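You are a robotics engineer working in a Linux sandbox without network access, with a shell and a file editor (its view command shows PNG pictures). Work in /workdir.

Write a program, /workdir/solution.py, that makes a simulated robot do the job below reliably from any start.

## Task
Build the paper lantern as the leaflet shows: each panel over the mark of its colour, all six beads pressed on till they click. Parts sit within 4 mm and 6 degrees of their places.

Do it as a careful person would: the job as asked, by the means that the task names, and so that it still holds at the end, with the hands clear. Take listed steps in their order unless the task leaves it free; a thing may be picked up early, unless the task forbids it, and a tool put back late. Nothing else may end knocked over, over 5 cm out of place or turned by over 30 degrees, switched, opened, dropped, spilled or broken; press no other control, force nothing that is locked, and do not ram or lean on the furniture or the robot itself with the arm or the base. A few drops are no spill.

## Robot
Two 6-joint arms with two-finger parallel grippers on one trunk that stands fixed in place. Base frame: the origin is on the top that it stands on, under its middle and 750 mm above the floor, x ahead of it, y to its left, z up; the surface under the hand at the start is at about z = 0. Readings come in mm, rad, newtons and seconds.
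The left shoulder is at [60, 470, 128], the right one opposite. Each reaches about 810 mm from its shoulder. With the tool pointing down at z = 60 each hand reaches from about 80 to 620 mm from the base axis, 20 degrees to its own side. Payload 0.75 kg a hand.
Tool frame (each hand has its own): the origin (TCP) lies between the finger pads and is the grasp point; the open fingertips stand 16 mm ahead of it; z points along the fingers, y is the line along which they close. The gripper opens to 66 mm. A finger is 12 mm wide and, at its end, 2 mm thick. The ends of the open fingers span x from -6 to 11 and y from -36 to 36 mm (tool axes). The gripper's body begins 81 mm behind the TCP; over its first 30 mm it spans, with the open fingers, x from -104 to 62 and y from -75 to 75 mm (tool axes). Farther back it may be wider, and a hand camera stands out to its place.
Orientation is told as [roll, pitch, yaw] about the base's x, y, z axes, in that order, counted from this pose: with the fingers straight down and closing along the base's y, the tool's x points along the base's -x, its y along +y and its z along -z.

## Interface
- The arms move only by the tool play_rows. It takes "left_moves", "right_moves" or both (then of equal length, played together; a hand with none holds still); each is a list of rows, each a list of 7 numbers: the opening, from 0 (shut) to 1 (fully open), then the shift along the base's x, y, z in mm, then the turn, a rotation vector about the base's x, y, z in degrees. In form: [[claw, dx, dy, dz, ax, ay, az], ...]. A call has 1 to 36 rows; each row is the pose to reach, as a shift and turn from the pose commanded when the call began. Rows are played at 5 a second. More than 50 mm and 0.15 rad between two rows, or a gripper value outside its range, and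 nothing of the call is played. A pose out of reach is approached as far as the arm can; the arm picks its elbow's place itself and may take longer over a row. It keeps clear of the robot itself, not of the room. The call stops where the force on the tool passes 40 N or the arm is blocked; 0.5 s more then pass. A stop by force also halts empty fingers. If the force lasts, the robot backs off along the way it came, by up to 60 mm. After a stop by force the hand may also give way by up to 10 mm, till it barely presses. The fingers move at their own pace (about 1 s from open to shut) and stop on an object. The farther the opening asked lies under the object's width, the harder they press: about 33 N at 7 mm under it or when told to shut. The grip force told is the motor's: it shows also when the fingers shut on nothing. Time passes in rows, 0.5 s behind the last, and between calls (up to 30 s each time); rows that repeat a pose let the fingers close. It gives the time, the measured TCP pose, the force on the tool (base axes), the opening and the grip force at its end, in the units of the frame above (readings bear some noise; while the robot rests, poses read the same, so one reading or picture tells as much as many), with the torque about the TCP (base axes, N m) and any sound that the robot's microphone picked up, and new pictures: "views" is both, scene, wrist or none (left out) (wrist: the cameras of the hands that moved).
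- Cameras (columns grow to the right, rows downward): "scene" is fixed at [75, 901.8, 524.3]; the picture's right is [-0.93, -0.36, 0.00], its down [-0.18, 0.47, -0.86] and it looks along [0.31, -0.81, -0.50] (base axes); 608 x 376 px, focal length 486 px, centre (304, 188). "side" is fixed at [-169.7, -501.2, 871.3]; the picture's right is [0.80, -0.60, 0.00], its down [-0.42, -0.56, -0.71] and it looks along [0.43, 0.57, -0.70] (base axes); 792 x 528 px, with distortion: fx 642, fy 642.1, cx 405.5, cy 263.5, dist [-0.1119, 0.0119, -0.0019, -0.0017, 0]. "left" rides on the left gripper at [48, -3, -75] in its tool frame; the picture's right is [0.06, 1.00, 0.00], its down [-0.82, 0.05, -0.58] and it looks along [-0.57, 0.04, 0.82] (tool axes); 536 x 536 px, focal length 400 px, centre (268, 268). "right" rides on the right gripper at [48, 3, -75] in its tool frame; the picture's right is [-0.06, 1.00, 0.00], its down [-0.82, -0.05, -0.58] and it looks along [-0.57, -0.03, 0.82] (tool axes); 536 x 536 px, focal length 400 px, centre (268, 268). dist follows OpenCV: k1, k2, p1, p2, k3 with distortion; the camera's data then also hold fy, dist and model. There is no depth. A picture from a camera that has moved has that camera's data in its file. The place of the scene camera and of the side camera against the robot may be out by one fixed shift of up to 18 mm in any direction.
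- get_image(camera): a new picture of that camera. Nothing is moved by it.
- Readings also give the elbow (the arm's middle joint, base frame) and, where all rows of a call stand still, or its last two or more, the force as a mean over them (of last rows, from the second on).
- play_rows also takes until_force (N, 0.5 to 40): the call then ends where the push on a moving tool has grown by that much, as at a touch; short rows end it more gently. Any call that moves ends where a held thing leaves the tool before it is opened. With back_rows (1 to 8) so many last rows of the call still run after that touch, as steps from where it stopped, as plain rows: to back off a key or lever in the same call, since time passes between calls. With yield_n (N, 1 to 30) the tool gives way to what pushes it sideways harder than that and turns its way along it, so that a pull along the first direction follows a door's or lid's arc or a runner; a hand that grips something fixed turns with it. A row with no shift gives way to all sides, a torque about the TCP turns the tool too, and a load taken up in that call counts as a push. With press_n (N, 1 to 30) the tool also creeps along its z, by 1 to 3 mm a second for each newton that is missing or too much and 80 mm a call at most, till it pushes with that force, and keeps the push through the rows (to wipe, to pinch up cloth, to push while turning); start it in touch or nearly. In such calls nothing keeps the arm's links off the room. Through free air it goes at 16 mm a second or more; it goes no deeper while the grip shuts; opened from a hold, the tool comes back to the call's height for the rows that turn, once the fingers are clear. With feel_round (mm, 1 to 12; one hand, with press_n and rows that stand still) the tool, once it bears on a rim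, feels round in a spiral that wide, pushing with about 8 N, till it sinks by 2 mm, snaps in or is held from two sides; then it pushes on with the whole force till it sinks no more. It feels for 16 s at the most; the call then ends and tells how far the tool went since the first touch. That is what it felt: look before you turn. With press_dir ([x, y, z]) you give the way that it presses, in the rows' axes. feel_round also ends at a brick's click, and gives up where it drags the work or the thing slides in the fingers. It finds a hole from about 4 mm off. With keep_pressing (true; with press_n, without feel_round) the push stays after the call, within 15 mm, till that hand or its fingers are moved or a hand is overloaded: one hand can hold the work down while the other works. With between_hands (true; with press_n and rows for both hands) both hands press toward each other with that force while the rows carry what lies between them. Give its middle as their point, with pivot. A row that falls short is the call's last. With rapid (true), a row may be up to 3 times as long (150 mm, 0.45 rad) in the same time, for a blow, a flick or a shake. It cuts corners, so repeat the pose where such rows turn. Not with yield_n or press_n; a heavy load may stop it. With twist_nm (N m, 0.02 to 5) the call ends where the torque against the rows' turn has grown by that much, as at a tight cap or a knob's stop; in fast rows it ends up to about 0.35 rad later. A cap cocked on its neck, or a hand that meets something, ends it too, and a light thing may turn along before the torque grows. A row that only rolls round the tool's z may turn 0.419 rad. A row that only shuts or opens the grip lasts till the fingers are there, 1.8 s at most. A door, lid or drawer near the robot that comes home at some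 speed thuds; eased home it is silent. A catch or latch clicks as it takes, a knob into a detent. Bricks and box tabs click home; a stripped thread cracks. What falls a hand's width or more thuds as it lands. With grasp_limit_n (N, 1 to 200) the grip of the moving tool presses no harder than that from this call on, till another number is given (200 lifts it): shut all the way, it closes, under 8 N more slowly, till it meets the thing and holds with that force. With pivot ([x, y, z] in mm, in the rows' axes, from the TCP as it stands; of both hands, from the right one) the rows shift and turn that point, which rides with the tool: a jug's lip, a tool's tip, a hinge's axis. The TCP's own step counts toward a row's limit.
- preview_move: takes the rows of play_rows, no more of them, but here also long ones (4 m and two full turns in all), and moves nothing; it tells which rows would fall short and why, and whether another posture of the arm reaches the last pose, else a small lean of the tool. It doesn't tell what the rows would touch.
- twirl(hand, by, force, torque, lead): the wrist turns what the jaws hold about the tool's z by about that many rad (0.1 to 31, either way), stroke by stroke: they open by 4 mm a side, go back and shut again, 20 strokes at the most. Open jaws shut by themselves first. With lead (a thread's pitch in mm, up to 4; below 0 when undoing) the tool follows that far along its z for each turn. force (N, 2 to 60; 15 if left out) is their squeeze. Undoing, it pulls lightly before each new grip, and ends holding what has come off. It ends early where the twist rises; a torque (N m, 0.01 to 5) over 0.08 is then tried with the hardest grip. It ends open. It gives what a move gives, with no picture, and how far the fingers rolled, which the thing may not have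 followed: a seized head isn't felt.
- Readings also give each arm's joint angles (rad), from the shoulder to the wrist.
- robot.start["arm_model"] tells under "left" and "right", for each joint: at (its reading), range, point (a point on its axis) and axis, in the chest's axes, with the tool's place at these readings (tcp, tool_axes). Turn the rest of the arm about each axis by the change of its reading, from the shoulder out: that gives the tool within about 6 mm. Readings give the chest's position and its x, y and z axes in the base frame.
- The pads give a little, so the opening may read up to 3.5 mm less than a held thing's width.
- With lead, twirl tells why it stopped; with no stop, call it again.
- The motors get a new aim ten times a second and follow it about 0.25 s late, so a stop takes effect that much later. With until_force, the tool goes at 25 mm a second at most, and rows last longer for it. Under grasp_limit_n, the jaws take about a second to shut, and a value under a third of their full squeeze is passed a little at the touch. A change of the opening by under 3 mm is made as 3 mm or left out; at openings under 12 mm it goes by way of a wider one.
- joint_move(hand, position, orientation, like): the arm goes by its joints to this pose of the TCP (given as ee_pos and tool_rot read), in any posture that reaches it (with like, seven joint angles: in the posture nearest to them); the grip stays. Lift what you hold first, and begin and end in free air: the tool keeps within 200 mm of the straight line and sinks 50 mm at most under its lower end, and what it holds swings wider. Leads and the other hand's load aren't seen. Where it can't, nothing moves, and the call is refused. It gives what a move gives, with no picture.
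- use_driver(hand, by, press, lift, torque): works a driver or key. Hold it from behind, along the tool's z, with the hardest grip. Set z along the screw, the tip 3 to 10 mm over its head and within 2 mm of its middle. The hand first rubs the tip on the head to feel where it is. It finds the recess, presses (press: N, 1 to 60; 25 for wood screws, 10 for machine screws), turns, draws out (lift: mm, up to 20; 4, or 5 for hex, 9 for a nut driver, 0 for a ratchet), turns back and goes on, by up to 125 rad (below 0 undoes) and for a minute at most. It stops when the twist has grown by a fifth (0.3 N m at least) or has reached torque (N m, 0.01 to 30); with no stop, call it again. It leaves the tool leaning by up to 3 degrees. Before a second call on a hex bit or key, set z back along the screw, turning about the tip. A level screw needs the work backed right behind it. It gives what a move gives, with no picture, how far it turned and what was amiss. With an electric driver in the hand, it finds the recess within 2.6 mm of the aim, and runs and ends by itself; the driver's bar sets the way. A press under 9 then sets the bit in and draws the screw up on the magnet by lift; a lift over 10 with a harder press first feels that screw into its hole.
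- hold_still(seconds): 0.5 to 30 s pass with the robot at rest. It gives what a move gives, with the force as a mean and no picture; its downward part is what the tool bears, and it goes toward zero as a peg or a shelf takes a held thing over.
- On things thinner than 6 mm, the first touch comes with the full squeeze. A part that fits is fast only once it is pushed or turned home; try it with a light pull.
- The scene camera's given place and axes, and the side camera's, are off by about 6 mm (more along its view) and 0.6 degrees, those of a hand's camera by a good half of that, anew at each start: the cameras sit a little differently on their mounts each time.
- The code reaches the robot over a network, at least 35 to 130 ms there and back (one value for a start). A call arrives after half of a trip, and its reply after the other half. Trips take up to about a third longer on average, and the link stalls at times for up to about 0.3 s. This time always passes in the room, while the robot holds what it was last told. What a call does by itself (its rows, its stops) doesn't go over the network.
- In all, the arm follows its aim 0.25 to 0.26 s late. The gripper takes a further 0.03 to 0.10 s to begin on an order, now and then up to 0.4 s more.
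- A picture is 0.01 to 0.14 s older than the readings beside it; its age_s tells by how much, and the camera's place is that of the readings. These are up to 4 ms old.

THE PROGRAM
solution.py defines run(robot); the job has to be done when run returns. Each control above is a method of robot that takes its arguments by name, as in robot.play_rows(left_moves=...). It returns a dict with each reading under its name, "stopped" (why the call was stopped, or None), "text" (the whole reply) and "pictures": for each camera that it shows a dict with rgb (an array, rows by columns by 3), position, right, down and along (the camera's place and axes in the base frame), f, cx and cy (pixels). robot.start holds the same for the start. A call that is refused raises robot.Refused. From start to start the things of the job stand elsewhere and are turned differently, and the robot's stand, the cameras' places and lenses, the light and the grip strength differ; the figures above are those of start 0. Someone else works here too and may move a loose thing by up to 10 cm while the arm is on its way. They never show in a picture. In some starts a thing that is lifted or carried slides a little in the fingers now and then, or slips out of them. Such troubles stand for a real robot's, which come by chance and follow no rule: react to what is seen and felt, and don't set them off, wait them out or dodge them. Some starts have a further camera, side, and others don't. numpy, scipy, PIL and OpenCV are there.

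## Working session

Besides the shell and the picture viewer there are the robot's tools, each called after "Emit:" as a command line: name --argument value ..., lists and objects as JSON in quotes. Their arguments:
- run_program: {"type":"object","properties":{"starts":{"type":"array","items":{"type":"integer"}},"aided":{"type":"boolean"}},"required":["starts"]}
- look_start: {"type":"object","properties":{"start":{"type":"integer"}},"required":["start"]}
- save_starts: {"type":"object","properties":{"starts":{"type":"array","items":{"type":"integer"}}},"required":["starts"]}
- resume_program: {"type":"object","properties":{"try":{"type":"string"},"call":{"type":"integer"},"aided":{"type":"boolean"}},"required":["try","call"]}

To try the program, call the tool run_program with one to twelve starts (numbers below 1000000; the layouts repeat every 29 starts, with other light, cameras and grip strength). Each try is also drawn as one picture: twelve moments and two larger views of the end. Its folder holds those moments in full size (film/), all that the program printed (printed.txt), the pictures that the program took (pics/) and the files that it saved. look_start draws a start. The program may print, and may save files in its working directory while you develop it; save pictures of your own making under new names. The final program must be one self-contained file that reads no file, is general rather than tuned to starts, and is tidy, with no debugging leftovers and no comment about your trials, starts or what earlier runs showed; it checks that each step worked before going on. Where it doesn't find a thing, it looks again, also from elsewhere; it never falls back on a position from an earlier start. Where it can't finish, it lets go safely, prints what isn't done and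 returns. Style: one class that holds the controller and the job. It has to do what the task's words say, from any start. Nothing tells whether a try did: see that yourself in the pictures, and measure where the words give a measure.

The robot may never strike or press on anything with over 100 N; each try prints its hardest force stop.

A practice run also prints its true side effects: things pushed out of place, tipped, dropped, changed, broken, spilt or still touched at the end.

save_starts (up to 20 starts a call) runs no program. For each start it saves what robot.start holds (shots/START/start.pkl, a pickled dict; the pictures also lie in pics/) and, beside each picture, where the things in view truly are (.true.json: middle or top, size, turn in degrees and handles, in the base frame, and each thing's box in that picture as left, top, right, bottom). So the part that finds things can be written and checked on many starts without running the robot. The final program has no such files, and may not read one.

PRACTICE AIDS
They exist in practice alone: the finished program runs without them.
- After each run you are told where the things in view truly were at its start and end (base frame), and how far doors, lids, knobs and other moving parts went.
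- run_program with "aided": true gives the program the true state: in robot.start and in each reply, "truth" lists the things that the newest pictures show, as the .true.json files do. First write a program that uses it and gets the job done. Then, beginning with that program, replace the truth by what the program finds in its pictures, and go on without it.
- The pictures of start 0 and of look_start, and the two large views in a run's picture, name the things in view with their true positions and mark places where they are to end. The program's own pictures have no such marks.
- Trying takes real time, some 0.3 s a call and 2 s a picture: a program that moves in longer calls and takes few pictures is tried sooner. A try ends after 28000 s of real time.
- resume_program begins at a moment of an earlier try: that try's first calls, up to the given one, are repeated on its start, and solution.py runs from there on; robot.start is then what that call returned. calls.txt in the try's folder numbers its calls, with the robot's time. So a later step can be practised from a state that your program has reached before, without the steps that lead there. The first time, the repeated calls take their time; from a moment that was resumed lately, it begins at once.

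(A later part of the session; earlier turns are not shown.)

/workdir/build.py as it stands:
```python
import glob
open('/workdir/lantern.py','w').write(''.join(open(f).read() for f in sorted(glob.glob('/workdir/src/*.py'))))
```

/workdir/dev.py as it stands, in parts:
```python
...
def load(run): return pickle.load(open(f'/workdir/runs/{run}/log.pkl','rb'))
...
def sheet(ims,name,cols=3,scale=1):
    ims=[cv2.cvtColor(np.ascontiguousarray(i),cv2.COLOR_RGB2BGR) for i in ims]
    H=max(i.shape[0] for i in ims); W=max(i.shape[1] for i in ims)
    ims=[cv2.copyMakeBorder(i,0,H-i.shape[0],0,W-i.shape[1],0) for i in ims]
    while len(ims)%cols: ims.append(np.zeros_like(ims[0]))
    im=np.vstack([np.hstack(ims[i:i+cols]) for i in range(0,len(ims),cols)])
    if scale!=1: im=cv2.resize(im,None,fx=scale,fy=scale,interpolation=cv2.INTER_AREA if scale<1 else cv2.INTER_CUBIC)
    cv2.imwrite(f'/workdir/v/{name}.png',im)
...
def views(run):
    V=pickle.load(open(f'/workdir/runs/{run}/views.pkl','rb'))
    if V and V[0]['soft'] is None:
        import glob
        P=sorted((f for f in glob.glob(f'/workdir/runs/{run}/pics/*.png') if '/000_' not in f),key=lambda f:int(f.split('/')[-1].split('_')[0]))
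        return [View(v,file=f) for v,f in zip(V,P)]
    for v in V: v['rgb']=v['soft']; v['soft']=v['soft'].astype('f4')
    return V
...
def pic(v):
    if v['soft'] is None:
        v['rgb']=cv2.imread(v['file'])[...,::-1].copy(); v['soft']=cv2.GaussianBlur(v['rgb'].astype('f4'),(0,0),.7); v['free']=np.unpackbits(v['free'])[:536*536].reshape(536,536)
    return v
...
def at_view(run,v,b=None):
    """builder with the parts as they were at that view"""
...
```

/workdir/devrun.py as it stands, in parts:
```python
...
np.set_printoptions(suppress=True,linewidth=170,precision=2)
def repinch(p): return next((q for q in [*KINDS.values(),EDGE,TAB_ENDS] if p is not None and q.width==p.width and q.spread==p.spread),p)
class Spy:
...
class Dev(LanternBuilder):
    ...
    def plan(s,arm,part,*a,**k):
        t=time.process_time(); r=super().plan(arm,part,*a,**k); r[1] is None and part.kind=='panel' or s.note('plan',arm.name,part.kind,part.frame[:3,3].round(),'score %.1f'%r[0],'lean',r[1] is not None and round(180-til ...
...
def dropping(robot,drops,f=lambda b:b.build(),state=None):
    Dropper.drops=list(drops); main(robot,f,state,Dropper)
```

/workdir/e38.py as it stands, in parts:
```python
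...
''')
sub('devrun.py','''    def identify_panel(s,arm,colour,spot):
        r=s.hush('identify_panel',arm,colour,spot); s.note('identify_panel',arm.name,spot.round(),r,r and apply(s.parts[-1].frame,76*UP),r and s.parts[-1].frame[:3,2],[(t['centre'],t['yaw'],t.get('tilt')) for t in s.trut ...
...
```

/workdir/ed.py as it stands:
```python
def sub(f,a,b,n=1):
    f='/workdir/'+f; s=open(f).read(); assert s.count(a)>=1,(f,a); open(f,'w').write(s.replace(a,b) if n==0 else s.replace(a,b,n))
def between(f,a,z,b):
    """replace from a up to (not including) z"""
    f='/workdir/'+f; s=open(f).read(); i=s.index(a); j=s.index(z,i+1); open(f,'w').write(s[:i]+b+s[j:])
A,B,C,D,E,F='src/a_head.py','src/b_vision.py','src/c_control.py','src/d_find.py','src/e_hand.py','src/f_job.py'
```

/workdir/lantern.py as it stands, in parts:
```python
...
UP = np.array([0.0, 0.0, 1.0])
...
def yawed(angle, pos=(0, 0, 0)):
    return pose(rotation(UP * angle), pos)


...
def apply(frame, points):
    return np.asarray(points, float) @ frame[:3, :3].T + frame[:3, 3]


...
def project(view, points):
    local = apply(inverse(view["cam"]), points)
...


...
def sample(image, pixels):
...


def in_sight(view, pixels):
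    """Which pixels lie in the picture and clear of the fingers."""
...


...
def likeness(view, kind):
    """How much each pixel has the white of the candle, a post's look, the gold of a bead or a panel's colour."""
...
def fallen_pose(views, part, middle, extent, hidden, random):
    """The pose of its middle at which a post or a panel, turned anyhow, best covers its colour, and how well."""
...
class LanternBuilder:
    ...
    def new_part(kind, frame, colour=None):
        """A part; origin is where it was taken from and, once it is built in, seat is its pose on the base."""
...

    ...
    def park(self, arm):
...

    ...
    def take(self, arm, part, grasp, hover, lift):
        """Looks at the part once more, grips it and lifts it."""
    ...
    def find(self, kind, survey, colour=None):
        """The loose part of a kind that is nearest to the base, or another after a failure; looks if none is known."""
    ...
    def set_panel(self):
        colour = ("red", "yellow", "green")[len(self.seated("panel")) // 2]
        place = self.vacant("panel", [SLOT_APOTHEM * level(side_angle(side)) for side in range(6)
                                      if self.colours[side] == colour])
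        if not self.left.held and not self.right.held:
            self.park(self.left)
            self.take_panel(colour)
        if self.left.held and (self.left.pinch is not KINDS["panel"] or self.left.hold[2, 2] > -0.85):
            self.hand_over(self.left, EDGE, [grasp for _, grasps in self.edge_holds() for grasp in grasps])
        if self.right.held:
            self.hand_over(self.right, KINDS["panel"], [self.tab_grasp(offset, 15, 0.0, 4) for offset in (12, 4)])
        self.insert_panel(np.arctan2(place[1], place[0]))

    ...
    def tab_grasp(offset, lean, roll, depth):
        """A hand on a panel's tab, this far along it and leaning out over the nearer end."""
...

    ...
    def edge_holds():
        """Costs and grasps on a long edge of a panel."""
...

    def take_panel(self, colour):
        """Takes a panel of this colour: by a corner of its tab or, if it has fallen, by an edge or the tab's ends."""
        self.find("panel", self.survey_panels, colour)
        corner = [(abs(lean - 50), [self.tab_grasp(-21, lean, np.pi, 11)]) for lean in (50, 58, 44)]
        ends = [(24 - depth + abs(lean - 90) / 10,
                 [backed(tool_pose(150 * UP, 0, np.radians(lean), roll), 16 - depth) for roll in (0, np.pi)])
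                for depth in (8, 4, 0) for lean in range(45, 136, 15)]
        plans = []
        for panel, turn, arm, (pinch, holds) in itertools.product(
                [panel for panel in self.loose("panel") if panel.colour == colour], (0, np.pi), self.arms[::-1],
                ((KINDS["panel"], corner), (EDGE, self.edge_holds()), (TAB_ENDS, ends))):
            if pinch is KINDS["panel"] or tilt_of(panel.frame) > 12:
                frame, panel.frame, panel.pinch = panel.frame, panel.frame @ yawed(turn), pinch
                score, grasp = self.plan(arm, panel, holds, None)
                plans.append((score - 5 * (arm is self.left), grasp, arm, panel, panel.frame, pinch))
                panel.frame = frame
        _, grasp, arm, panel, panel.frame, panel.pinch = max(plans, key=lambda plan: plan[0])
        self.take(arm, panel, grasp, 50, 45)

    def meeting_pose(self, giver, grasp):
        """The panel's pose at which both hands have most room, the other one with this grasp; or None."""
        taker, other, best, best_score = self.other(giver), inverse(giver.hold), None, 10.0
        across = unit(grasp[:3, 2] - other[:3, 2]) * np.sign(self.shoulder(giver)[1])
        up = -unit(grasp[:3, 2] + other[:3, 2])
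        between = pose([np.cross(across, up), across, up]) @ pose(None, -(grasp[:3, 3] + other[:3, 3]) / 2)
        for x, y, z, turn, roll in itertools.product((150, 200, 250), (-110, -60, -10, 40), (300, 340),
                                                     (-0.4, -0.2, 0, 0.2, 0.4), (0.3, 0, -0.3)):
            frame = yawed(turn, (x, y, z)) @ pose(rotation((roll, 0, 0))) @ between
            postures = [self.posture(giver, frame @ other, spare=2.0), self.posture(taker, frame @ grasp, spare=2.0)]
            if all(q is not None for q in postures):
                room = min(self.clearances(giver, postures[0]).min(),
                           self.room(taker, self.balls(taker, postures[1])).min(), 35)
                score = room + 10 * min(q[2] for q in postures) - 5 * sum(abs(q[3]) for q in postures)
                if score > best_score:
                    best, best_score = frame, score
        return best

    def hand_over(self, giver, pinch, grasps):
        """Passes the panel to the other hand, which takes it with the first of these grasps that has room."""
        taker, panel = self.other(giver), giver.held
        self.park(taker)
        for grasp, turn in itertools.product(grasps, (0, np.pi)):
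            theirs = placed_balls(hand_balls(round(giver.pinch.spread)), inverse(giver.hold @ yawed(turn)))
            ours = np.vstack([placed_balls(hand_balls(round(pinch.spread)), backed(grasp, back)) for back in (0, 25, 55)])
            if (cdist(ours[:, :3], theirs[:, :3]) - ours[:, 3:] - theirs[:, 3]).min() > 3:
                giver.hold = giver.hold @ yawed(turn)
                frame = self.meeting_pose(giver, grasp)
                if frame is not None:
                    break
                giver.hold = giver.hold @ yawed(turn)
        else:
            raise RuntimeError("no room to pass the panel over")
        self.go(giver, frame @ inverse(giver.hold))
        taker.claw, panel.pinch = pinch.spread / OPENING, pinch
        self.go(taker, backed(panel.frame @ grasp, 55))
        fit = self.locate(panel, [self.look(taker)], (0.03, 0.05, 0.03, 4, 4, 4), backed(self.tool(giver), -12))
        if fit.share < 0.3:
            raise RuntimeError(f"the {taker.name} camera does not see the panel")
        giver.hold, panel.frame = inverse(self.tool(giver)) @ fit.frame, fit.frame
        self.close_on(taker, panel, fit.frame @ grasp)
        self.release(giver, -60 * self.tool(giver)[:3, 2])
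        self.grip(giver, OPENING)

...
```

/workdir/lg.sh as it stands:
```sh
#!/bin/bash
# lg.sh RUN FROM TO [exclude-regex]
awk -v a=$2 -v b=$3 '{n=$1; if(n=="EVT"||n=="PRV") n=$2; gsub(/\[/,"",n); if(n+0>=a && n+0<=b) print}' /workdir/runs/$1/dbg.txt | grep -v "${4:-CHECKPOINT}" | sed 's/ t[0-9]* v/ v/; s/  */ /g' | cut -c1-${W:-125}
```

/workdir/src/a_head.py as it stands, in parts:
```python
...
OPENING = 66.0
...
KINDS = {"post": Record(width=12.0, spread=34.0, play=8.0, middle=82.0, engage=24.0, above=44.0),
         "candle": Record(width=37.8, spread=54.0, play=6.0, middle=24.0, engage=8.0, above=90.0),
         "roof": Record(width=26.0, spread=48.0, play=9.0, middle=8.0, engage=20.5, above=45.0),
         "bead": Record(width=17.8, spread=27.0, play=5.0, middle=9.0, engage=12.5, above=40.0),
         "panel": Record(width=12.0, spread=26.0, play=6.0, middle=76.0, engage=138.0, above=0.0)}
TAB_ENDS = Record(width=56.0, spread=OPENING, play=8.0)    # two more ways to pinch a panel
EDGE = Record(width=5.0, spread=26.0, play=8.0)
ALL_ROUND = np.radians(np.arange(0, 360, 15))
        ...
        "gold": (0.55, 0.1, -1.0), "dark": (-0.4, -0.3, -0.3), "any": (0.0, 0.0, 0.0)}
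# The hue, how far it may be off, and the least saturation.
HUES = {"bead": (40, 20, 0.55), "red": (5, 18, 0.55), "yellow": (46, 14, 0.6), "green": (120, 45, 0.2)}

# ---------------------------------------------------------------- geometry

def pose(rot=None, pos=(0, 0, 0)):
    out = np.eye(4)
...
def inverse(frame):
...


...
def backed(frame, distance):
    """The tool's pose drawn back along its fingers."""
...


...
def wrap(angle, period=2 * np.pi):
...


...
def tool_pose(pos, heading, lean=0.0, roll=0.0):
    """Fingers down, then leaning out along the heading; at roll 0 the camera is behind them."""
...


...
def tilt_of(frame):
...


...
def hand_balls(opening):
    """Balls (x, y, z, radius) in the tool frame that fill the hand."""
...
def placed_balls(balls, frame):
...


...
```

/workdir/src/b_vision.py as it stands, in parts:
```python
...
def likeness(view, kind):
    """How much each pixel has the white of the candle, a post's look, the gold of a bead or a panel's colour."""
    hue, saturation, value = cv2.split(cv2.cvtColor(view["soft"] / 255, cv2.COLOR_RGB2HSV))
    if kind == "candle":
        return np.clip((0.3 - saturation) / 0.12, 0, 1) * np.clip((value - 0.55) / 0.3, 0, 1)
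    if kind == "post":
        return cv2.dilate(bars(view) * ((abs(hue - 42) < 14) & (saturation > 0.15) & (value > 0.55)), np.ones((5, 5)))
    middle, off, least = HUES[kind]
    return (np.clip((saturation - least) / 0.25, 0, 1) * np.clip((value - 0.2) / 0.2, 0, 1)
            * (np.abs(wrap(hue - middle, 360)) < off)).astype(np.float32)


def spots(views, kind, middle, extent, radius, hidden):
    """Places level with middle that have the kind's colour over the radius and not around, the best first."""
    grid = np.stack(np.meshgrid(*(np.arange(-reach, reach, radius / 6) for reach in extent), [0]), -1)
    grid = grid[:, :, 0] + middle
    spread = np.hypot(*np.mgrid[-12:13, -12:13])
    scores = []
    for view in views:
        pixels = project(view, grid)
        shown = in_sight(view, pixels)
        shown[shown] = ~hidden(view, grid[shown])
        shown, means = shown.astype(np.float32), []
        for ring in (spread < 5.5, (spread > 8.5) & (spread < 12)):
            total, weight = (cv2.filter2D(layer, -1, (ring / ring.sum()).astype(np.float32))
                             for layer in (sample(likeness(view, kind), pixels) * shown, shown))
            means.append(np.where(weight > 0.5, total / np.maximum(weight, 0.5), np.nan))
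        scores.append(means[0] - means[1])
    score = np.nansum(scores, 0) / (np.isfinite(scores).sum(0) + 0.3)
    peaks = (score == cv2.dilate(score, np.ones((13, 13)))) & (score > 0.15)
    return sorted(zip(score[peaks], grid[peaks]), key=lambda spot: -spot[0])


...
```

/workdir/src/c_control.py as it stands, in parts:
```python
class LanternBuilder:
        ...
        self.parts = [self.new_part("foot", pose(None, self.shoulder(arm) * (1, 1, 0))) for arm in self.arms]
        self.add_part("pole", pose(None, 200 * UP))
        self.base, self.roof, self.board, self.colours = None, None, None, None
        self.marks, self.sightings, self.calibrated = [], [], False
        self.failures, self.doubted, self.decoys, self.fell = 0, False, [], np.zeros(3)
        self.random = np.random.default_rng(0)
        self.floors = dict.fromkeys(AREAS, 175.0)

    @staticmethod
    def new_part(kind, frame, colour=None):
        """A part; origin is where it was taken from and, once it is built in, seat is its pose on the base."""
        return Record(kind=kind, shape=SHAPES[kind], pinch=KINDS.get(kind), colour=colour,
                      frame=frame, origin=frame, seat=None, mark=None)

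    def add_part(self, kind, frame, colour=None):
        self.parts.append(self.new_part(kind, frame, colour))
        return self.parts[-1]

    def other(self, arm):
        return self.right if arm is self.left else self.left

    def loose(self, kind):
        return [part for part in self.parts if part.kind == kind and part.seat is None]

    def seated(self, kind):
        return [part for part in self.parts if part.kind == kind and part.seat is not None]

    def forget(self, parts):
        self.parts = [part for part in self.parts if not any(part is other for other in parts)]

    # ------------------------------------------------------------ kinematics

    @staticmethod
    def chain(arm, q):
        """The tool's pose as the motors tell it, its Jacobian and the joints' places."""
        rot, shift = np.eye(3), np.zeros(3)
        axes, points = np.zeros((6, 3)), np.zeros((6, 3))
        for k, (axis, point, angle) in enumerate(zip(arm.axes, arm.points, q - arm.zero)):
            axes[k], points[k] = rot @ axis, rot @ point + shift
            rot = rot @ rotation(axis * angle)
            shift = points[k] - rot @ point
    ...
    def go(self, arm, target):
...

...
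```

View /workdir/v/a.png

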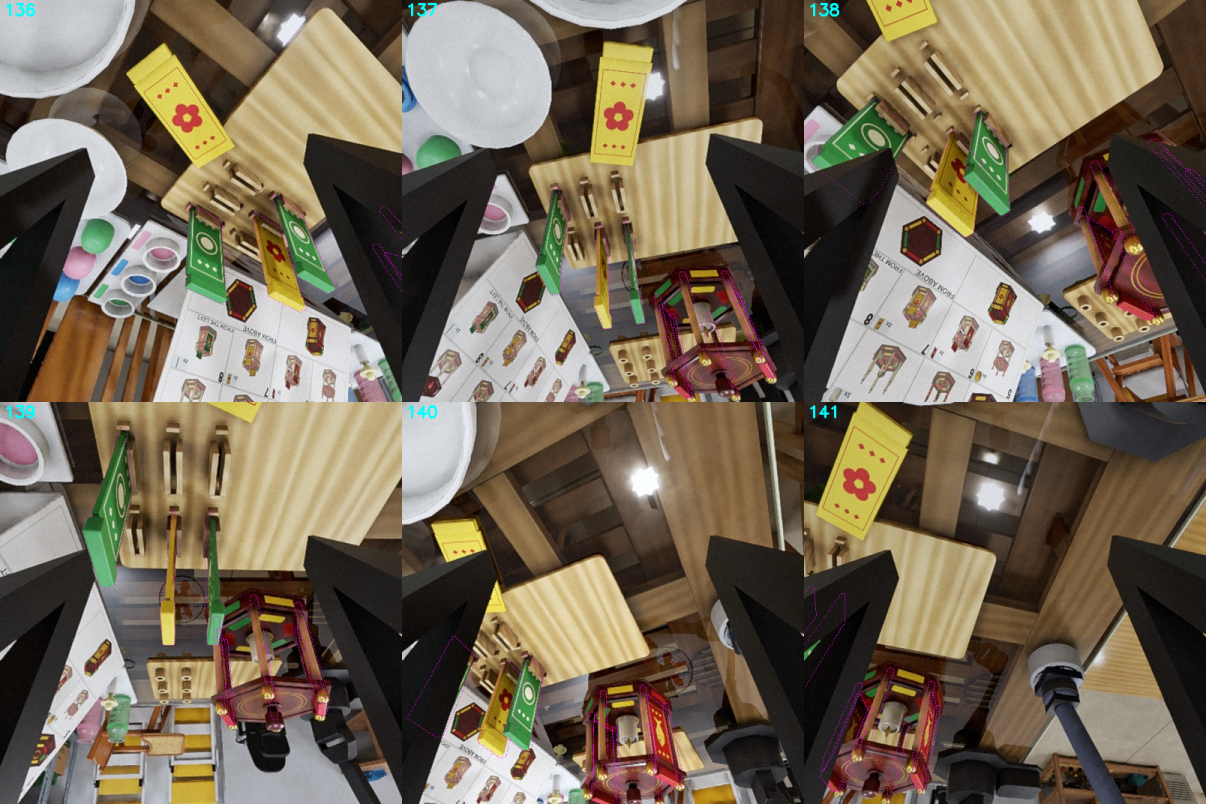

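```bash
cd /workdir && grep -h -A0 -o '"name": "red lantern panel"[^}]*' shots/0/pics/000_scene.true.json | head -1; python3 -c "
import json;print([t for t in json.load(open('/workdir/shots/0/pics/000_scene.true.json'))['things'] if 'panel' in t['name']][0])"; cat > t43.py <<'E'
from dev import *
from lantern import *
run='052_start130'; V=views(run); ims=[]
for i in range(140,152): print(i,V[i]['hand'],V[i]['cam'][:3,3].round(),end=';')
print()
for idx,place in(((140,141),(170,-200,30)),((142,143),(400,-200,30)),((144,145),(400,-200,30))):
    vs=[pic(V[i]) for i in idx]; b=at_view(run,vs[1]); b.random=np.random.default_rng(0)
    part=b.new_part('panel',np.eye(4),'yellow')
    F,sh=fallen_pose(vs,part,np.array(place),(170,170,25),b.covers,b.random); print(idx,F[:3,3],F[:3,2],sh)
    for v in vs:
        ims.append(v['rgb']); l=likeness(v,'yellow'); ims.append(np.dstack([l*255]*3).astype('u1'))
sheet(ims,'a',4,.6)
E
python3 t43.py
```

```text
"name": "red lantern panel", "centre": [468.0, -69.0, 84.0], "size": [61.0, 12.0, 152.0], "yaw": -90.0, "tilt": 1, "foot_top_z": [8.0, 160.0], "box": [287, 80, 302, 150]
{'name': 'red lantern panel', 'centre': [468.0, -69.0, 84.0], 'size': [61.0, 12.0, 152.0], 'yaw': -90.0, 'tilt': 1, 'foot_top_z': [8.0, 160.0], 'box': [287, 80, 302, 150]}
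140 right [  79. -391.  387.];141 right [ 219. -400.  386.];142 right [ 112. -199.  386.];143 right [ 250. -190.  385.];144 left [218. 359. 394.];145 left [190. 212. 393.];146 left [ 68. 436. 393.];147 left [-27. 325. 391.];148 left [186. 471. 396.];149 left [259. 343. 392.];150 left [ 11. 447. 319.];151 left [ 56. 317. 393.];
(140, 141) [ 413.73 -379.6    45.65] [ 0.7   0.03 -0.71] 0.0
(142, 143) [ 429.57 -302.35   25.97] [ 0.04 -0.15 -0.99] 0.00018765563
(144, 145) [433.68 -71.72  95.44] [ 0.36 -0.85 -0.39] 0.0
```

View /workdir/v/a.png

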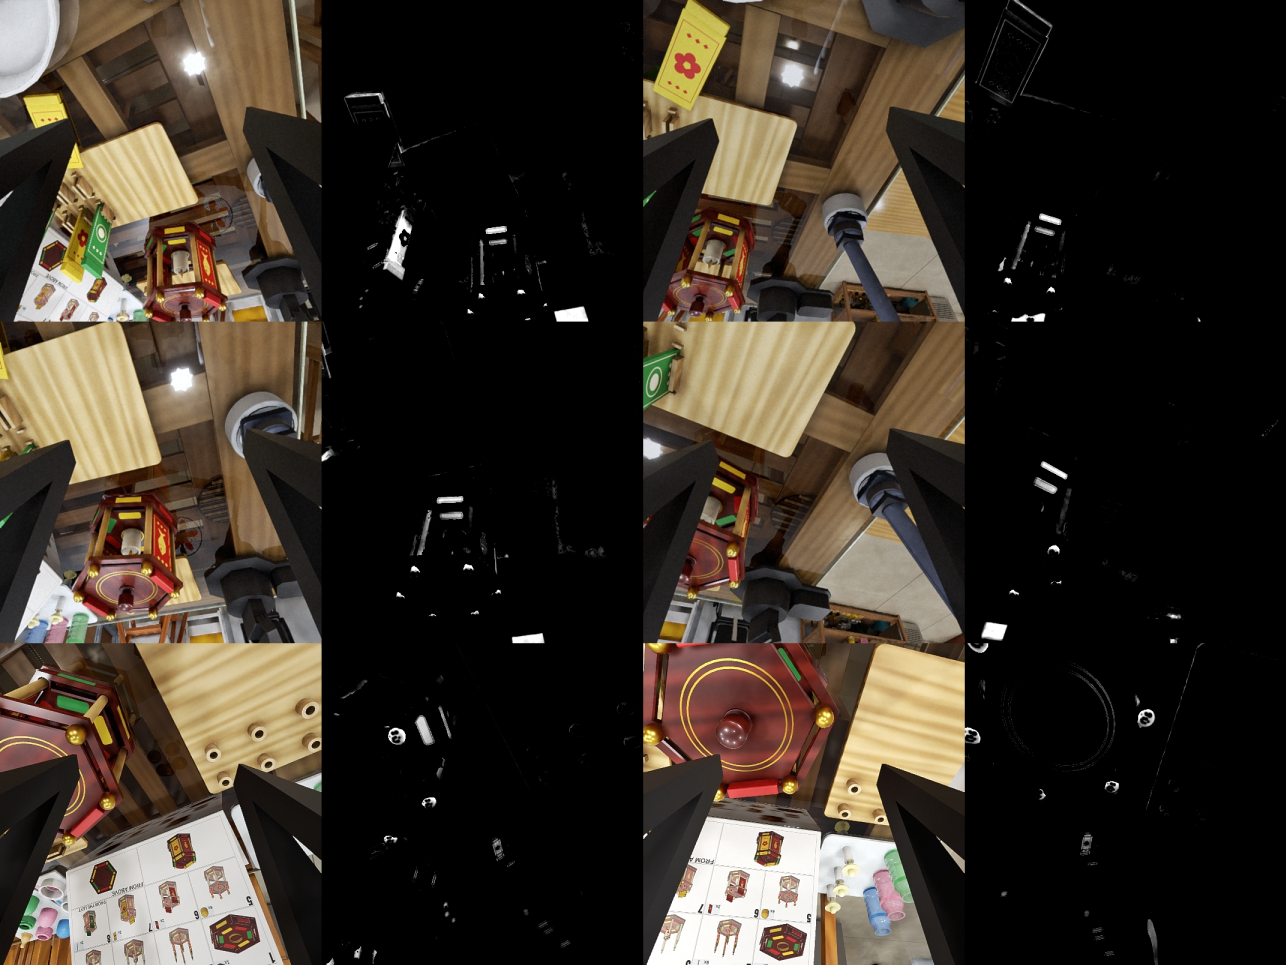

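```bash
cd /workdir && cat > t44.py <<'E'
from dev import *
from lantern import *
import glob,os
def hsv(v,P):
    c=sample(v['soft'],project(v,P)[None])[0]; ok=in_sight(v,project(v,P)); 
    return cv2.cvtColor(c[None]/255,cv2.COLOR_RGB2HSV)[0][ok]
V=views('052_start130'); 
for i in (136,137,141):
    v=pic(V[i]); F=yawed(np.radians(-20),(348,-258,9)); print(i,np.median(hsv(v,apply(F,[(x,y,3) for x in(-18,18) for y in range(-50,50,10)])),0))
for run in sorted(glob.glob('runs/0[2-5]*_start*')):
    run=os.path.basename(run)
    try: V=views(run)
    except Exception: continue
    if not V or 'parts' not in V[0] or not V[0].get('truth'): continue
    out={}
    for i,v in enumerate(V):
        if v['hand']!='right' or not v['truth']: continue
        nxt=V[min(i+6,len(V)-1)]['parts']
        P=[F for k,F in nxt if k=='panel' and F[2,3]<15]
        if len(P)<6 or len([1 for k,F in v['parts'] if k=='panel'])>0: continue
        pic(v)
        for F in P:
            T=[t for t in v['truth'] if 'panel' in t['name']]
            if not T: continue
            t=min(T,key=lambda t:np.linalg.norm(apply(F,76*UP)-t['centre']))
            out.setdefault(t['name'][:3],[]).append(hsv(v,apply(F,[(x,y,152) for x in(-2,2) for y in range(-20,21,5)])))
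        c=np.mean([F[:3,3] for F in P],0)
        out.setdefault('wood',[]).append(hsv(v,np.array([(c[0]-x,c[1]+y,8) for x in range(75,120,3) for y in range(-80,80,8)])))
        v['soft']=None
    if out: print(run,*[f"{k} {np.median(np.vstack(a),0).round(2)}"+(f" 90% {np.percentile(np.vstack(a),90,0)[:2].round(2)}" if k=='wood' else '') for k,a in sorted(out.items()) if len(np.vstack(a))])
E
python3 t44.py
```

```text
136 [54.68  0.59  0.87]
137 [53.89  0.57  0.82]
141 [54.8   0.59  0.8 ]
023_start0 gre [129.79   0.42   0.77] red [2.29 0.64 0.89] wood [41.97  0.42  0.81] 90% [51.82  0.53] yel [53.34  0.56  0.95]
024_start0 gre [129.65   0.42   0.76] red [2.33 0.64 0.87] wood [41.82  0.42  0.79] 90% [51.88  0.53] yel [53.54  0.56  0.94]
025_start0 gre [129.59   0.42   0.76] red [2.24 0.64 0.87] wood [41.82  0.42  0.79] 90% [51.68  0.53] yel [53.48  0.56  0.94]
027_start1 gre [129.94   0.44   0.76] red [2.05 0.63 0.85] wood [41.29  0.41  0.85] 90% [42.7   0.48] yel [52.49  0.57  0.93]
027_start2 gre [126.36   0.4    0.73] red [2.1  0.64 0.89] wood [37.36  0.41  0.85] 90% [38.65  0.48] yel [49.08  0.6   0.97]
034_start12 gre [124.4    0.33   0.77] red [2.64 0.59 0.95] wood [37.51  0.41  0.84] 90% [38.46  0.48] yel [49.15  0.52  0.99]
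034_start17 gre [130.93   0.42   0.77] red [1.72 0.63 0.87] wood [41.4   0.42  0.81] 90% [42.74  0.49] yel [52.84  0.58  0.95]
034_start5 gre [126.57   0.41   0.8 ] red [2.45 0.65 0.91] wood [38.04  0.45  0.8 ] 90% [40.05  0.55] yel [50.73  0.58  0.98]
034_start8 gre [130.85   0.42   0.74] red [1.56 0.62 0.9 ] wood [41.74  0.39  0.84] 90% [43.03  0.46] yel [53.17  0.57  0.97]
036_start103 gre [135.69   0.46   0.78] red [0.55 0.6  0.88] wood [42.79  0.37  0.75] 90% [209.89   0.49] yel [55.18  0.53  0.95]
041_start120 gre [131.77   0.43   0.74] red [1.28 0.63 0.87] wood [40.24  0.38  0.79] 90% [346.25   0.45] yel [52.55  0.56  0.95]
041_start125 gre [132.76   0.44   0.8 ] red [1.5  0.63 0.93] wood [41.46  0.37  0.76] 90% [46.02  0.54] yel [55.4   0.53  0.98]
041_start129 gre [135.     0.45   0.8 ] red [1.09 0.6  0.91] wood [45.41  0.34  0.86] 90% [47.49  0.42] yel [56.33  0.52  0.97]
042_start139 gre [137.31   0.43   0.78] red [1.98 0.57 0.84] wood [51.61  0.31  0.82] 90% [56.17  0.41] yel [62.67  0.46  0.94]
042_start141 gre [138.79   0.42   0.82] red [0.56 0.57 0.88] wood [46.13  0.32  0.8 ] 90% [48.32  0.42] yel [57.73  0.46  0.94]
042_start142 gre [129.09   0.42   0.81] red [1.98 0.64 0.96] wood [39.56  0.41  0.9 ] 90% [40.98  0.48] yel [53.46  0.57  1.  ]
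044_start119 gre [132.65   0.41   0.77] red [1.8  0.59 0.88] wood [41.91  0.39  0.75] 90% [44.64  0.58] yel [54.34  0.52  0.95]
044_start122 gre [129.31   0.43   0.76] red [1.8  0.63 0.94] wood [38.74  0.4   0.87] 90% [39.82  0.47] yel [51.35  0.56  1.  ]
044_start123 gre [129.71   0.42   0.72] red [1.87 0.64 0.87] wood [39.3   0.39  0.82] 90% [40.38  0.46] yel [51.06  0.57  0.94]
044_start126 gre [134.59   0.46   0.7 ] red [1.05 0.62 0.81] wood [43.12  0.37  0.8 ] 90% [44.71  0.45] yel [53.87  0.54  0.89]
050_start127 gre [132.05   0.43   0.84] red [1.72 0.62 0.96] wood [42.19  0.38  0.9 ] 90% [43.57  0.45] yel [56.92  0.53  1.  ]
050_start130 gre [135.32   0.47   0.65] red [0.86 0.62 0.75] wood [42.42  0.37  0.7 ] 90% [44.43  0.45] yel [54.16  0.54  0.81]
050_start131 gre [133.12   0.44   0.74] red [1.54 0.63 0.84] wood [42.64  0.41  0.75] 90% [45.33  0.51] yel [54.39  0.55  0.91]
052_start127 gre [132.03   0.43   0.87] red [1.71 0.63 0.99] wood [42.38  0.38  0.93] 90% [43.86  0.45] yel [59.85  0.51  1.  ]
052_start130 gre [135.34   0.47   0.67] red [0.82 0.62 0.79] wood [42.46  0.37  0.71] 90% [44.37  0.45] yel [54.17  0.54  0.84]
```

```bash
cd /workdir && cat > e43.py <<'E'
from ed import *
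between(A,'# The hue, how far it may be off','\n\n# ------','''# The hue, how far it may be off, and the saturations from which the colour is possible and sure.
HUES = {"bead": (40, 20, 0.55, 0.8), "red": (2, 13, 0.42, 0.56), "yellow": (55, 17, 0.31, 0.41),
        "green": (130, 40, 0.2, 0.34)}
''')
between(B,'    middle, off, least = HUES[kind]','\n\n\ndef spots','''    middle, off, least, sure = HUES[kind]
    hue = wrap(hue - middle, 360)
    if kind == "yellow":
        saturation += hue / 60    # wood is both paler and redder
    return (np.clip((saturation - least) / (sure - least), 0, 1) * np.clip((value - 0.2) / 0.2, 0, 1)
            * (np.abs(hue) < off)).astype(np.float32)''')
sub(A,'"yellow": (55, 17, 0.31, 0.41)','"yellow": (55, 17, 0.31, 0.41)')
sub(A,'''TAB_ENDS = Record(width=56.0, spread=OPENING, play=8.0)    # two more ways to pinch a panel
''','''TAB_ENDS = Record(width=56.0, spread=OPENING, play=8.0)    # more ways to pinch a panel
SIDES = Record(width=61.0, spread=OPENING, play=8.0)
''')
between(F,'    def take_panel(','    def meeting_pose','''    @staticmethod
    def wide_holds(cost, heights, depths, leans):
        """Costs and grasps across a panel's width, with the fingertips so deep beyond its middle."""
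        return [(cost - depth + abs(lean - 90) / 10,
                 [backed(tool_pose(height * UP, 0, np.radians(lean), roll), 16 - depth)
                  for height in heights for roll in (0, np.pi)]) for depth in depths for lean in leans]

    def take_panel(self, colour):
        """Takes a panel of this colour: by a corner of its tab or, if it has fallen, wherever there is room."""
        self.find("panel", self.survey_panels, colour)
        ways = ((KINDS["panel"], [(abs(lean - 50), [self.tab_grasp(-21, lean, np.pi, 11)]) for lean in (50, 58, 44)]),
                (EDGE, self.edge_holds()), (TAB_ENDS, self.wide_holds(24, [150], (8, 4, 0), range(45, 136, 15))),
                (SIDES, self.wide_holds(30, (115, 70, 25), (7, 3, 1), range(60, 121, 15))))
        panels, plans = [panel for panel in self.loose("panel") if panel.colour == colour], []
        for panel, turn, arm, (pinch, holds) in itertools.product(panels, (0, np.pi), self.arms, ways):
            if pinch is KINDS["panel"] or tilt_of(panel.frame) > 12:
                frame, panel.frame, panel.pinch = panel.frame, panel.frame @ yawed(turn), pinch
                score, grasp = self.plan(arm, panel, holds, None)
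                luck = self.random.normal(0, 4) * (self.failures > 1)
                plans.append((score - 15 * (arm is self.left) + luck, grasp, arm, panel, panel.frame, pinch))
                panel.frame = frame
        _, grasp, arm, panel, panel.frame, panel.pinch = max(plans, key=lambda plan: plan[0])
        self.take(arm, panel, grasp, 50, 45)

''')
between(F,'''        self.park(taker)
        for grasp, turn in''','''        self.go(giver, frame @ inverse(giver.hold))''','''        self.park(taker)

        def room(option):
            grasp, hold = option
            theirs = placed_balls(hand_balls(round(giver.pinch.spread)), inverse(hold))
            ours = np.vstack([placed_balls(hand_balls(round(pinch.spread)), backed(grasp, back))
                              for back in (0, 25, 55)])
            return min((cdist(ours[:, :3], theirs[:, :3]) - ours[:, 3:] - theirs[:, 3]).min(), 3)

        options = [(grasp, giver.hold @ yawed(turn)) for grasp in grasps for turn in (0, np.pi)]
        for grasp, giver.hold in sorted((option for option in options if room(option) > -2), key=room, reverse=True):
            frame = self.meeting_pose(giver, grasp)
            if frame is not None:
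                break
        else:
            raise RuntimeError("no room to pass the panel over")
''')
sub(F,'for offset in (12, 4)])','for offset in (12, 15, 4)])')
sub('devrun.py','EDGE,TAB_ENDS]','EDGE,TAB_ENDS,SIDES]')
E
python3 e43.py && python3 build.py && sed -i 's/for idx,place in(((140,141),(170,-200,30)),((142,143),(400,-200,30)),((144,145),(400,-200,30)))/for idx,place in(((136,137),(400,-200,30)),((138,139),(400,0,30)),((144,145),(400,250,30)))/' t43.py && python3 t43.py
```

```text
140 right [  79. -391.  387.];141 right [ 219. -400.  386.];142 right [ 112. -199.  386.];143 right [ 250. -190.  385.];144 left [218. 359. 394.];145 left [190. 212. 393.];146 left [ 68. 436. 393.];147 left [-27. 325. 391.];148 left [186. 471. 396.];149 left [259. 343. 392.];150 left [ 11. 447. 319.];151 left [ 56. 317. 393.];
(136, 137) [ 350.1  -255.93    7.49] [-0.36 -0.93  0.03] 0.8836858
(138, 139) [ 358.47 -214.93   33.32] [-0.4  -0.41  0.82] 0.23055053
(144, 145) [577.75 196.29   3.  ] [-0.65  0.28  0.71] 0.18794599
```

View /workdir/v/a.png

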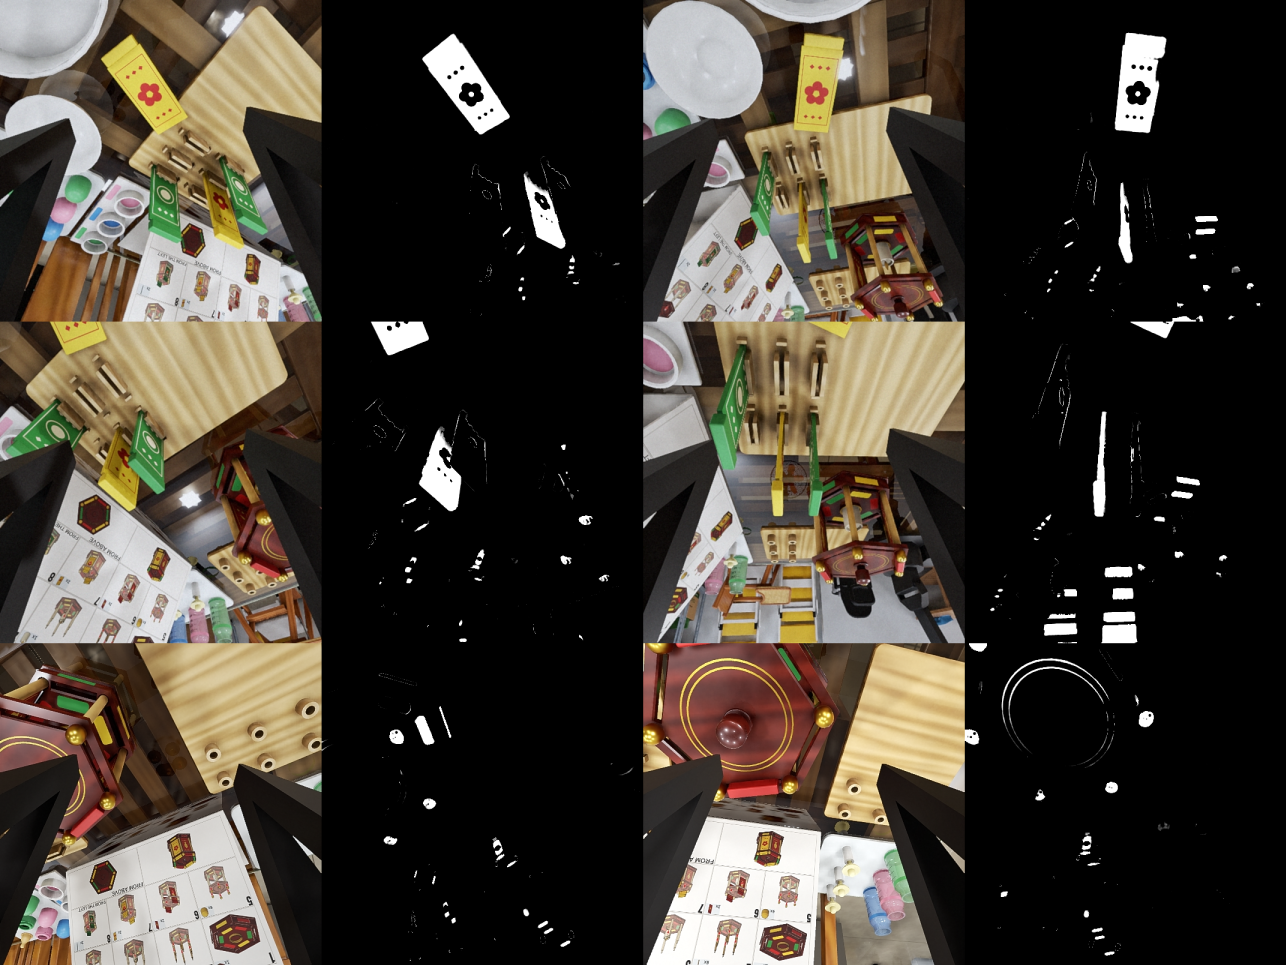

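```bash
cd /workdir && grep CHECKPOINT runs/052_start127/dbg.txt | tail -12 | tr '\n' ' '; echo; grep CHECKPOINT runs/052_start130/dbg.txt | tail -14 | tr '\n' ' '; cat > solution.py <<'E'
import sys; sys.path.insert(0,'/workdir')
from devrun import *
def run(robot): dropping(robot,[("hand_over","right","panel",0.3,4)])
E
```

```text
[515 t821 v117] CHECKPOINT s14 [527 t844 v118] CHECKPOINT t527 [576 t950 v128] CHECKPOINT s15 [587 t973 v129] CHECKPOINT t587 [591 t978 v129] CHECKPOINT t591 [595 t982 v129] CHECKPOINT t595 [603 t996 v130] CHECKPOINT t603 [606 t999 v130] CHECKPOINT t606 [609 t1002 v130] CHECKPOINT t609 [612 t1004 v130] CHECKPOINT t612 [615 t1007 v130] CHECKPOINT t615 [624 t1030 v131] CHECKPOINT end 
[535 t745 v110] CHECKPOINT s14 [573 t825 v116] CHECKPOINT s15 [623 t942 v123] CHECKPOINT s16 [637 t973 v124] CHECKPOINT t637 [760 t1226 v159] CHECKPOINT s17 [831 t1367 v187] CHECKPOINT t831 [903 t1505 v215] CHECKPOINT t903 [975 t1643 v243] CHECKPOINT t975 [1052 t1789 v272] CHECKPOINT t1052 [1179 t2031 v322] CHECKPOINT t1179 [1251 t2170 v350] CHECKPOINT t1251 [1323 t2308 v378] CHECKPOINT t1323 [1395 t2446 v406] CHECKPOINT t1395 [1397 t2448 v406] CHECKPOINT end 
```

Emit:
resume_program --try "052_start130" --call 760 --aided true

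```text
start 130: the program ran to its end; ended at 1678 s after 195 calls; force stops 0; side effects: none; picture: runs/053_start130/film.png
truly, at the start (base frame, mm): lantern base middle [278.0, 168.0, 20.0], turned -73.0 degrees; bamboo post middle [470.0, 505.0, 90.0], turned -90.0 degrees; bamboo post middle [470.0, 430.0, 90.0], turned -90.0 degrees; bamboo post middle [470.0, 355.0, 90.0], turned -90.0 degrees; bamboo post middle [410.0, 505.0, 90.0], turned -90.0 degrees; bamboo post middle [410.0, 430.0, 90.0], turned -90.0 degrees; bamboo post middle [410.0, 355.0, 90.0], turned -90.0 degrees; battery candle middle [260.0, 502.0, 42.0], turned -111.0 degrees; lantern roof middle [217.0, -110.0, 30.0], turned -80.0 degrees; red lantern panel middle [471.0, -48.0, 84.0], turned -92.0 degrees; yellow lantern panel middle [425.0, -47.0, 84.0], turned -92.0 degrees; green lantern panel middle [379.0, -46.0, 84.0], turned -92.0 degrees; red lantern panel middle [422.0, -137.0, 84.0], turned -92.0 degrees; yellow lantern panel middle [377.0, -136.0, 84.0], turned -92.0 degrees; green lantern panel middle [468.0, -138.0, 84.0], turned -92.0 degrees; gold bead middle [213.0, 396.0, 18.0], turned -112.0 degrees
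truly, at the end (base frame, mm): lantern base middle [278.0, 168.0, 20.0], turned -73.0 degrees; bamboo post middle [255.0, 247.0, 90.0], turned -143.0 degrees; bamboo post middle [334.0, 228.0, 90.0], turned -142.0 degrees; bamboo post middle [358.0, 149.0, 90.0], turned -120.0 degrees; bamboo post middle [198.0, 187.0, 90.0], turned -144.0 degrees; bamboo post middle [222.0, 109.0, 90.0], turned -144.0 degrees; bamboo post middle [302.0, 90.0, 90.0], turned -137.0 degrees; battery candle middle [278.0, 168.0, 66.0], turned -157.0 degrees; lantern roof middle [278.0, 169.0, 174.0], turned -73.0 degrees; red lantern panel middle [210.0, 147.0, 100.0], turned -74.0 degrees; yellow lantern panel middle [262.0, 100.0, 100.0], turned -13.0 degrees; green lantern panel middle [226.0, 217.0, 100.0], turned -133.0 degrees; red lantern panel middle [346.0, 188.0, 100.0], turned -74.0 degrees; yellow lantern panel middle [295.0, 238.0, 100.0], turned 167.0 degrees; green lantern panel middle [329.0, 120.0, 100.0], turned -133.0 degrees; gold bead middle [222.0, 109.0, 170.0], turned -140.0 degrees
Trouble 844 the panel has slipped out of the fingers
The lantern is built.
```

```bash
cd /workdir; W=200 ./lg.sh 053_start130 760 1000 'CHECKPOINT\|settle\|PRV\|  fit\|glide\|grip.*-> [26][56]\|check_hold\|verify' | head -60
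```

```text
[798 v17] identify_fallen right [ 350. -256. 7.] True [ 350. -258. 9.] [-0.35 -0.93 -0.03] [([348.0, -258.0, 9.0], -20.0, 92)]
[799 v17] plan right panel [ 377. -187. 11.] score -26.9 lean 90 cpu 0.5
[801 v18] locate take panel 1 share 0.52 good 55 [-0.3 -0.1 -0.1] [-1.1 0.7 -0.2]
[804 v18] slide lag [-1. -0.6 5.2] [0.8, -1.9, 15.9] open 66.0
[805 v18] grip right 0 -> 59.8 29.5
[810 v19] locate hand_over panel 1 share 0.73 good 67 [-0.2 -0.6 0.8] [-1.5 -0.4 0.8]
[813 v19] slide lag [-3.4 0. 0.4] [-1.4, -0.3, 3.4] open 25.7
[814 v19] grip left 0 -> 10.9 29.8
[824 v22] hold panel [ 0.7 -1.2 -0.7] [-1.2 0.1 1.1] open 10.9
[833 v23] plan right panel [ 469. -138. 7.] score 2.8 lean 50 cpu 0.0
[833 v23] plan left panel [381. -48. 8.] score -14.5 lean 44 cpu 0.0
[833 v23] plan right panel [381. -48. 8.] score 9.0 lean 50 cpu 0.0
[835 v24] locate take panel 1 share 0.60 good 47 [0.2 1.4 0.2] [-2.7 -0.5 0.1]
[838 v24] slide lag [ 1.3 -0.1 0.3] [-3.7, -4.5, -0.5] open 26.0
[839 v24] grip right 0 -> 10.9 30.0
[842 v24] LET FALL panel [286. -31. 82.] tilt 8
[844 v24] grip right 0 -> 0.0 23.1
[844 v24] TROUBLE the panel has slipped out of the fingers check_grip:998 < follow:1008 < travel:1023 < go:1028 < hand_over:1932 < set_panel:1854 < build:2034
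[884 v41] identify_fallen right [ 354. -109. 37.] True [ 349. -103. 31.] [ 0.75 -0.59 0.31] [([349.0, -104.0, 32.0], -128.0, 73)]
[885 v41] plan right panel [ 469. -137. 7.] score 2.9 lean 50 cpu 0.0
[885 v41] plan left panel [293. -58. 7.] score -15.2 lean 120 cpu 0.1
[885 v41] plan left panel [293. -58. 7.] score -22.3 lean 90 cpu 0.5
[885 v41] plan right panel [293. -58. 7.] score -12.5 lean 90 cpu 0.2
[885 v41] plan right panel [293. -58. 7.] score -22.0 lean 90 cpu 0.8
[887 v42] locate take panel 1 share 0.53 good 42 [0.1 1. 0.2] [-1.2 0.9 0.1]
[890 v42] slide lag [0.2 0.4 1.4] [1.6, -0.6, 0.7] open 26.0
[891 v42] grip right 0 -> 10.9 29.5
[896 v43] locate hand_over panel 1 share 0.76 good 73 [-0.4 -0.2 0.2] [ 0.3 -0.7 1.9]
[899 v43] slide lag [-0.9 -0.3 0.8] [0.9, -1.1, 3.1] open 25.7
[900 v43] grip left 0 -> 10.9 30.1
[910 v46] hold panel [ 0.6 0.3 -0.6] [0.3 1. 0.6] open 10.9
[920 v47] plan left panel [293. -58. 7.] score -29.3 lean 135 cpu 0.3
[920 v47] plan left panel [293. -58. 7.] score -33.9 lean 105 cpu 0.7
[920 v47] plan right panel [293. -58. 7.] score -12.3 lean 90 cpu 0.3
[920 v47] plan right panel [293. -58. 7.] score -22.0 lean 90 cpu 1.1
[922 v48] locate take panel 1 share 0.53 good 132 [ 0.7 -0.1 0.1] [-0.8 -0.4 0.5]
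[924 v48] slide lag [-1. 0.1 1. ] [0.7, 0.7, 2.1] open 65.8
[925 v48] grip right 0 -> 54.9 30.0
[931 v49] locate hand_over panel 1 share 0.63 good 51 [-0.8 -0.1 0. ] [-1.5 -2.7 2.9]
[934 v49] slide lag [ 0.2 0.3 -0.5] [-1.0, 6.0, -2.9] open 26.0
[935 v49] grip left 0 -> 10.9 30.0
[945 v52] hold panel [-0. 2. -1.1] [-0.7 0.4 1.6] open 10.9
```

```bash
cd /workdir && cat > solution.py <<'E'
import sys; sys.path.insert(0,'/workdir')
from devrun import *
def run(robot): dropping(robot,[("hand_over","right","panel",0.1,1),("hand_over","right","panel",0.2,2),("hand_over","right","panel",0.12,4)])
E
```

```text
(no output)
```

Emit:
resume_program --try "052_start127" --call 576 --aided true

```text
start 127: the program ran to its end; ended at 2166 s after 596 calls; force stops 0; side effects: none; picture: runs/054_start127/film.png
truly, at the start (base frame, mm): lantern base middle [247.0, 142.0, 20.0], turned 177.0 degrees; bamboo post middle [470.0, 505.0, 90.0], turned -90.0 degrees; bamboo post middle [470.0, 430.0, 90.0], turned -90.0 degrees; bamboo post middle [470.0, 355.0, 90.0], turned -90.0 degrees; bamboo post middle [410.0, 505.0, 90.0], turned -90.0 degrees; bamboo post middle [410.0, 430.0, 90.0], turned -90.0 degrees; bamboo post middle [410.0, 355.0, 90.0], turned -90.0 degrees; battery candle middle [274.0, 492.0, 42.0], turned 176.0 degrees; lantern roof middle [189.0, -114.0, 30.0], turned 5.0 degrees; red lantern panel middle [478.0, -41.0, 84.0], turned -87.0 degrees; yellow lantern panel middle [432.0, -44.0, 84.0], turned -87.0 degrees; green lantern panel middle [386.0, -46.0, 84.0], turned -87.0 degrees; red lantern panel middle [436.0, -134.0, 84.0], turned -87.0 degrees; yellow lantern panel middle [390.0, -136.0, 84.0], turned -87.0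 degrees; green lantern panel middle [482.0, -131.0, 84.0], turned -87.0 degrees; gold bead middle [373.0, 526.0, 18.0], turned 45.0 degrees
truly, at the end (base frame, mm): lantern base middle [247.0, 142.0, 20.0], turned 177.0 degrees; bamboo post middle [210.0, 215.0, 90.0], turned -153.0 degrees; bamboo post middle [291.0, 210.0, 90.0], turned -133.0 degrees; bamboo post middle [328.0, 137.0, 90.0], turned -134.0 degrees; bamboo post middle [165.0, 146.0, 90.0], turned -154.0 degrees; bamboo post middle [202.0, 73.0, 90.0], turned -153.0 degrees; bamboo post middle [284.0, 69.0, 90.0], turned -134.0 degrees; battery candle middle [247.0, 142.0, 66.0], turned 117.0 degrees; lantern roof middle [247.0, 142.0, 174.0], turned -3.0 degrees; red lantern panel middle [544.0, -36.0, 78.0], turned -90.0 degrees; yellow lantern panel middle [432.0, -44.0, 84.0], turned -87.0 degrees; green lantern panel middle [386.0, -46.0, 84.0], turned -87.0 degrees; red lantern panel middle [242.0, 70.0, 100.0], turned -3.0 degrees; yellow lantern panel middle [390.0, -136.0, 84.0], turned -87.0 degrees; green lantern panel middle [482.0, -132.0, 84.0], turned -87.0 degrees; gold bead middle [291.0, 211.0, 170.0], turned -13.0 degrees
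Trouble 589 the panel has slipped out of the fingers
Trouble 663 no panel found
Trouble 742 no panel found
Trouble 826 no panel found
Trouble 933 no panel found
Trouble 1006 no panel found
Trouble 1085 no panel found
Trouble 1170 no panel found
Not done: the panels
```

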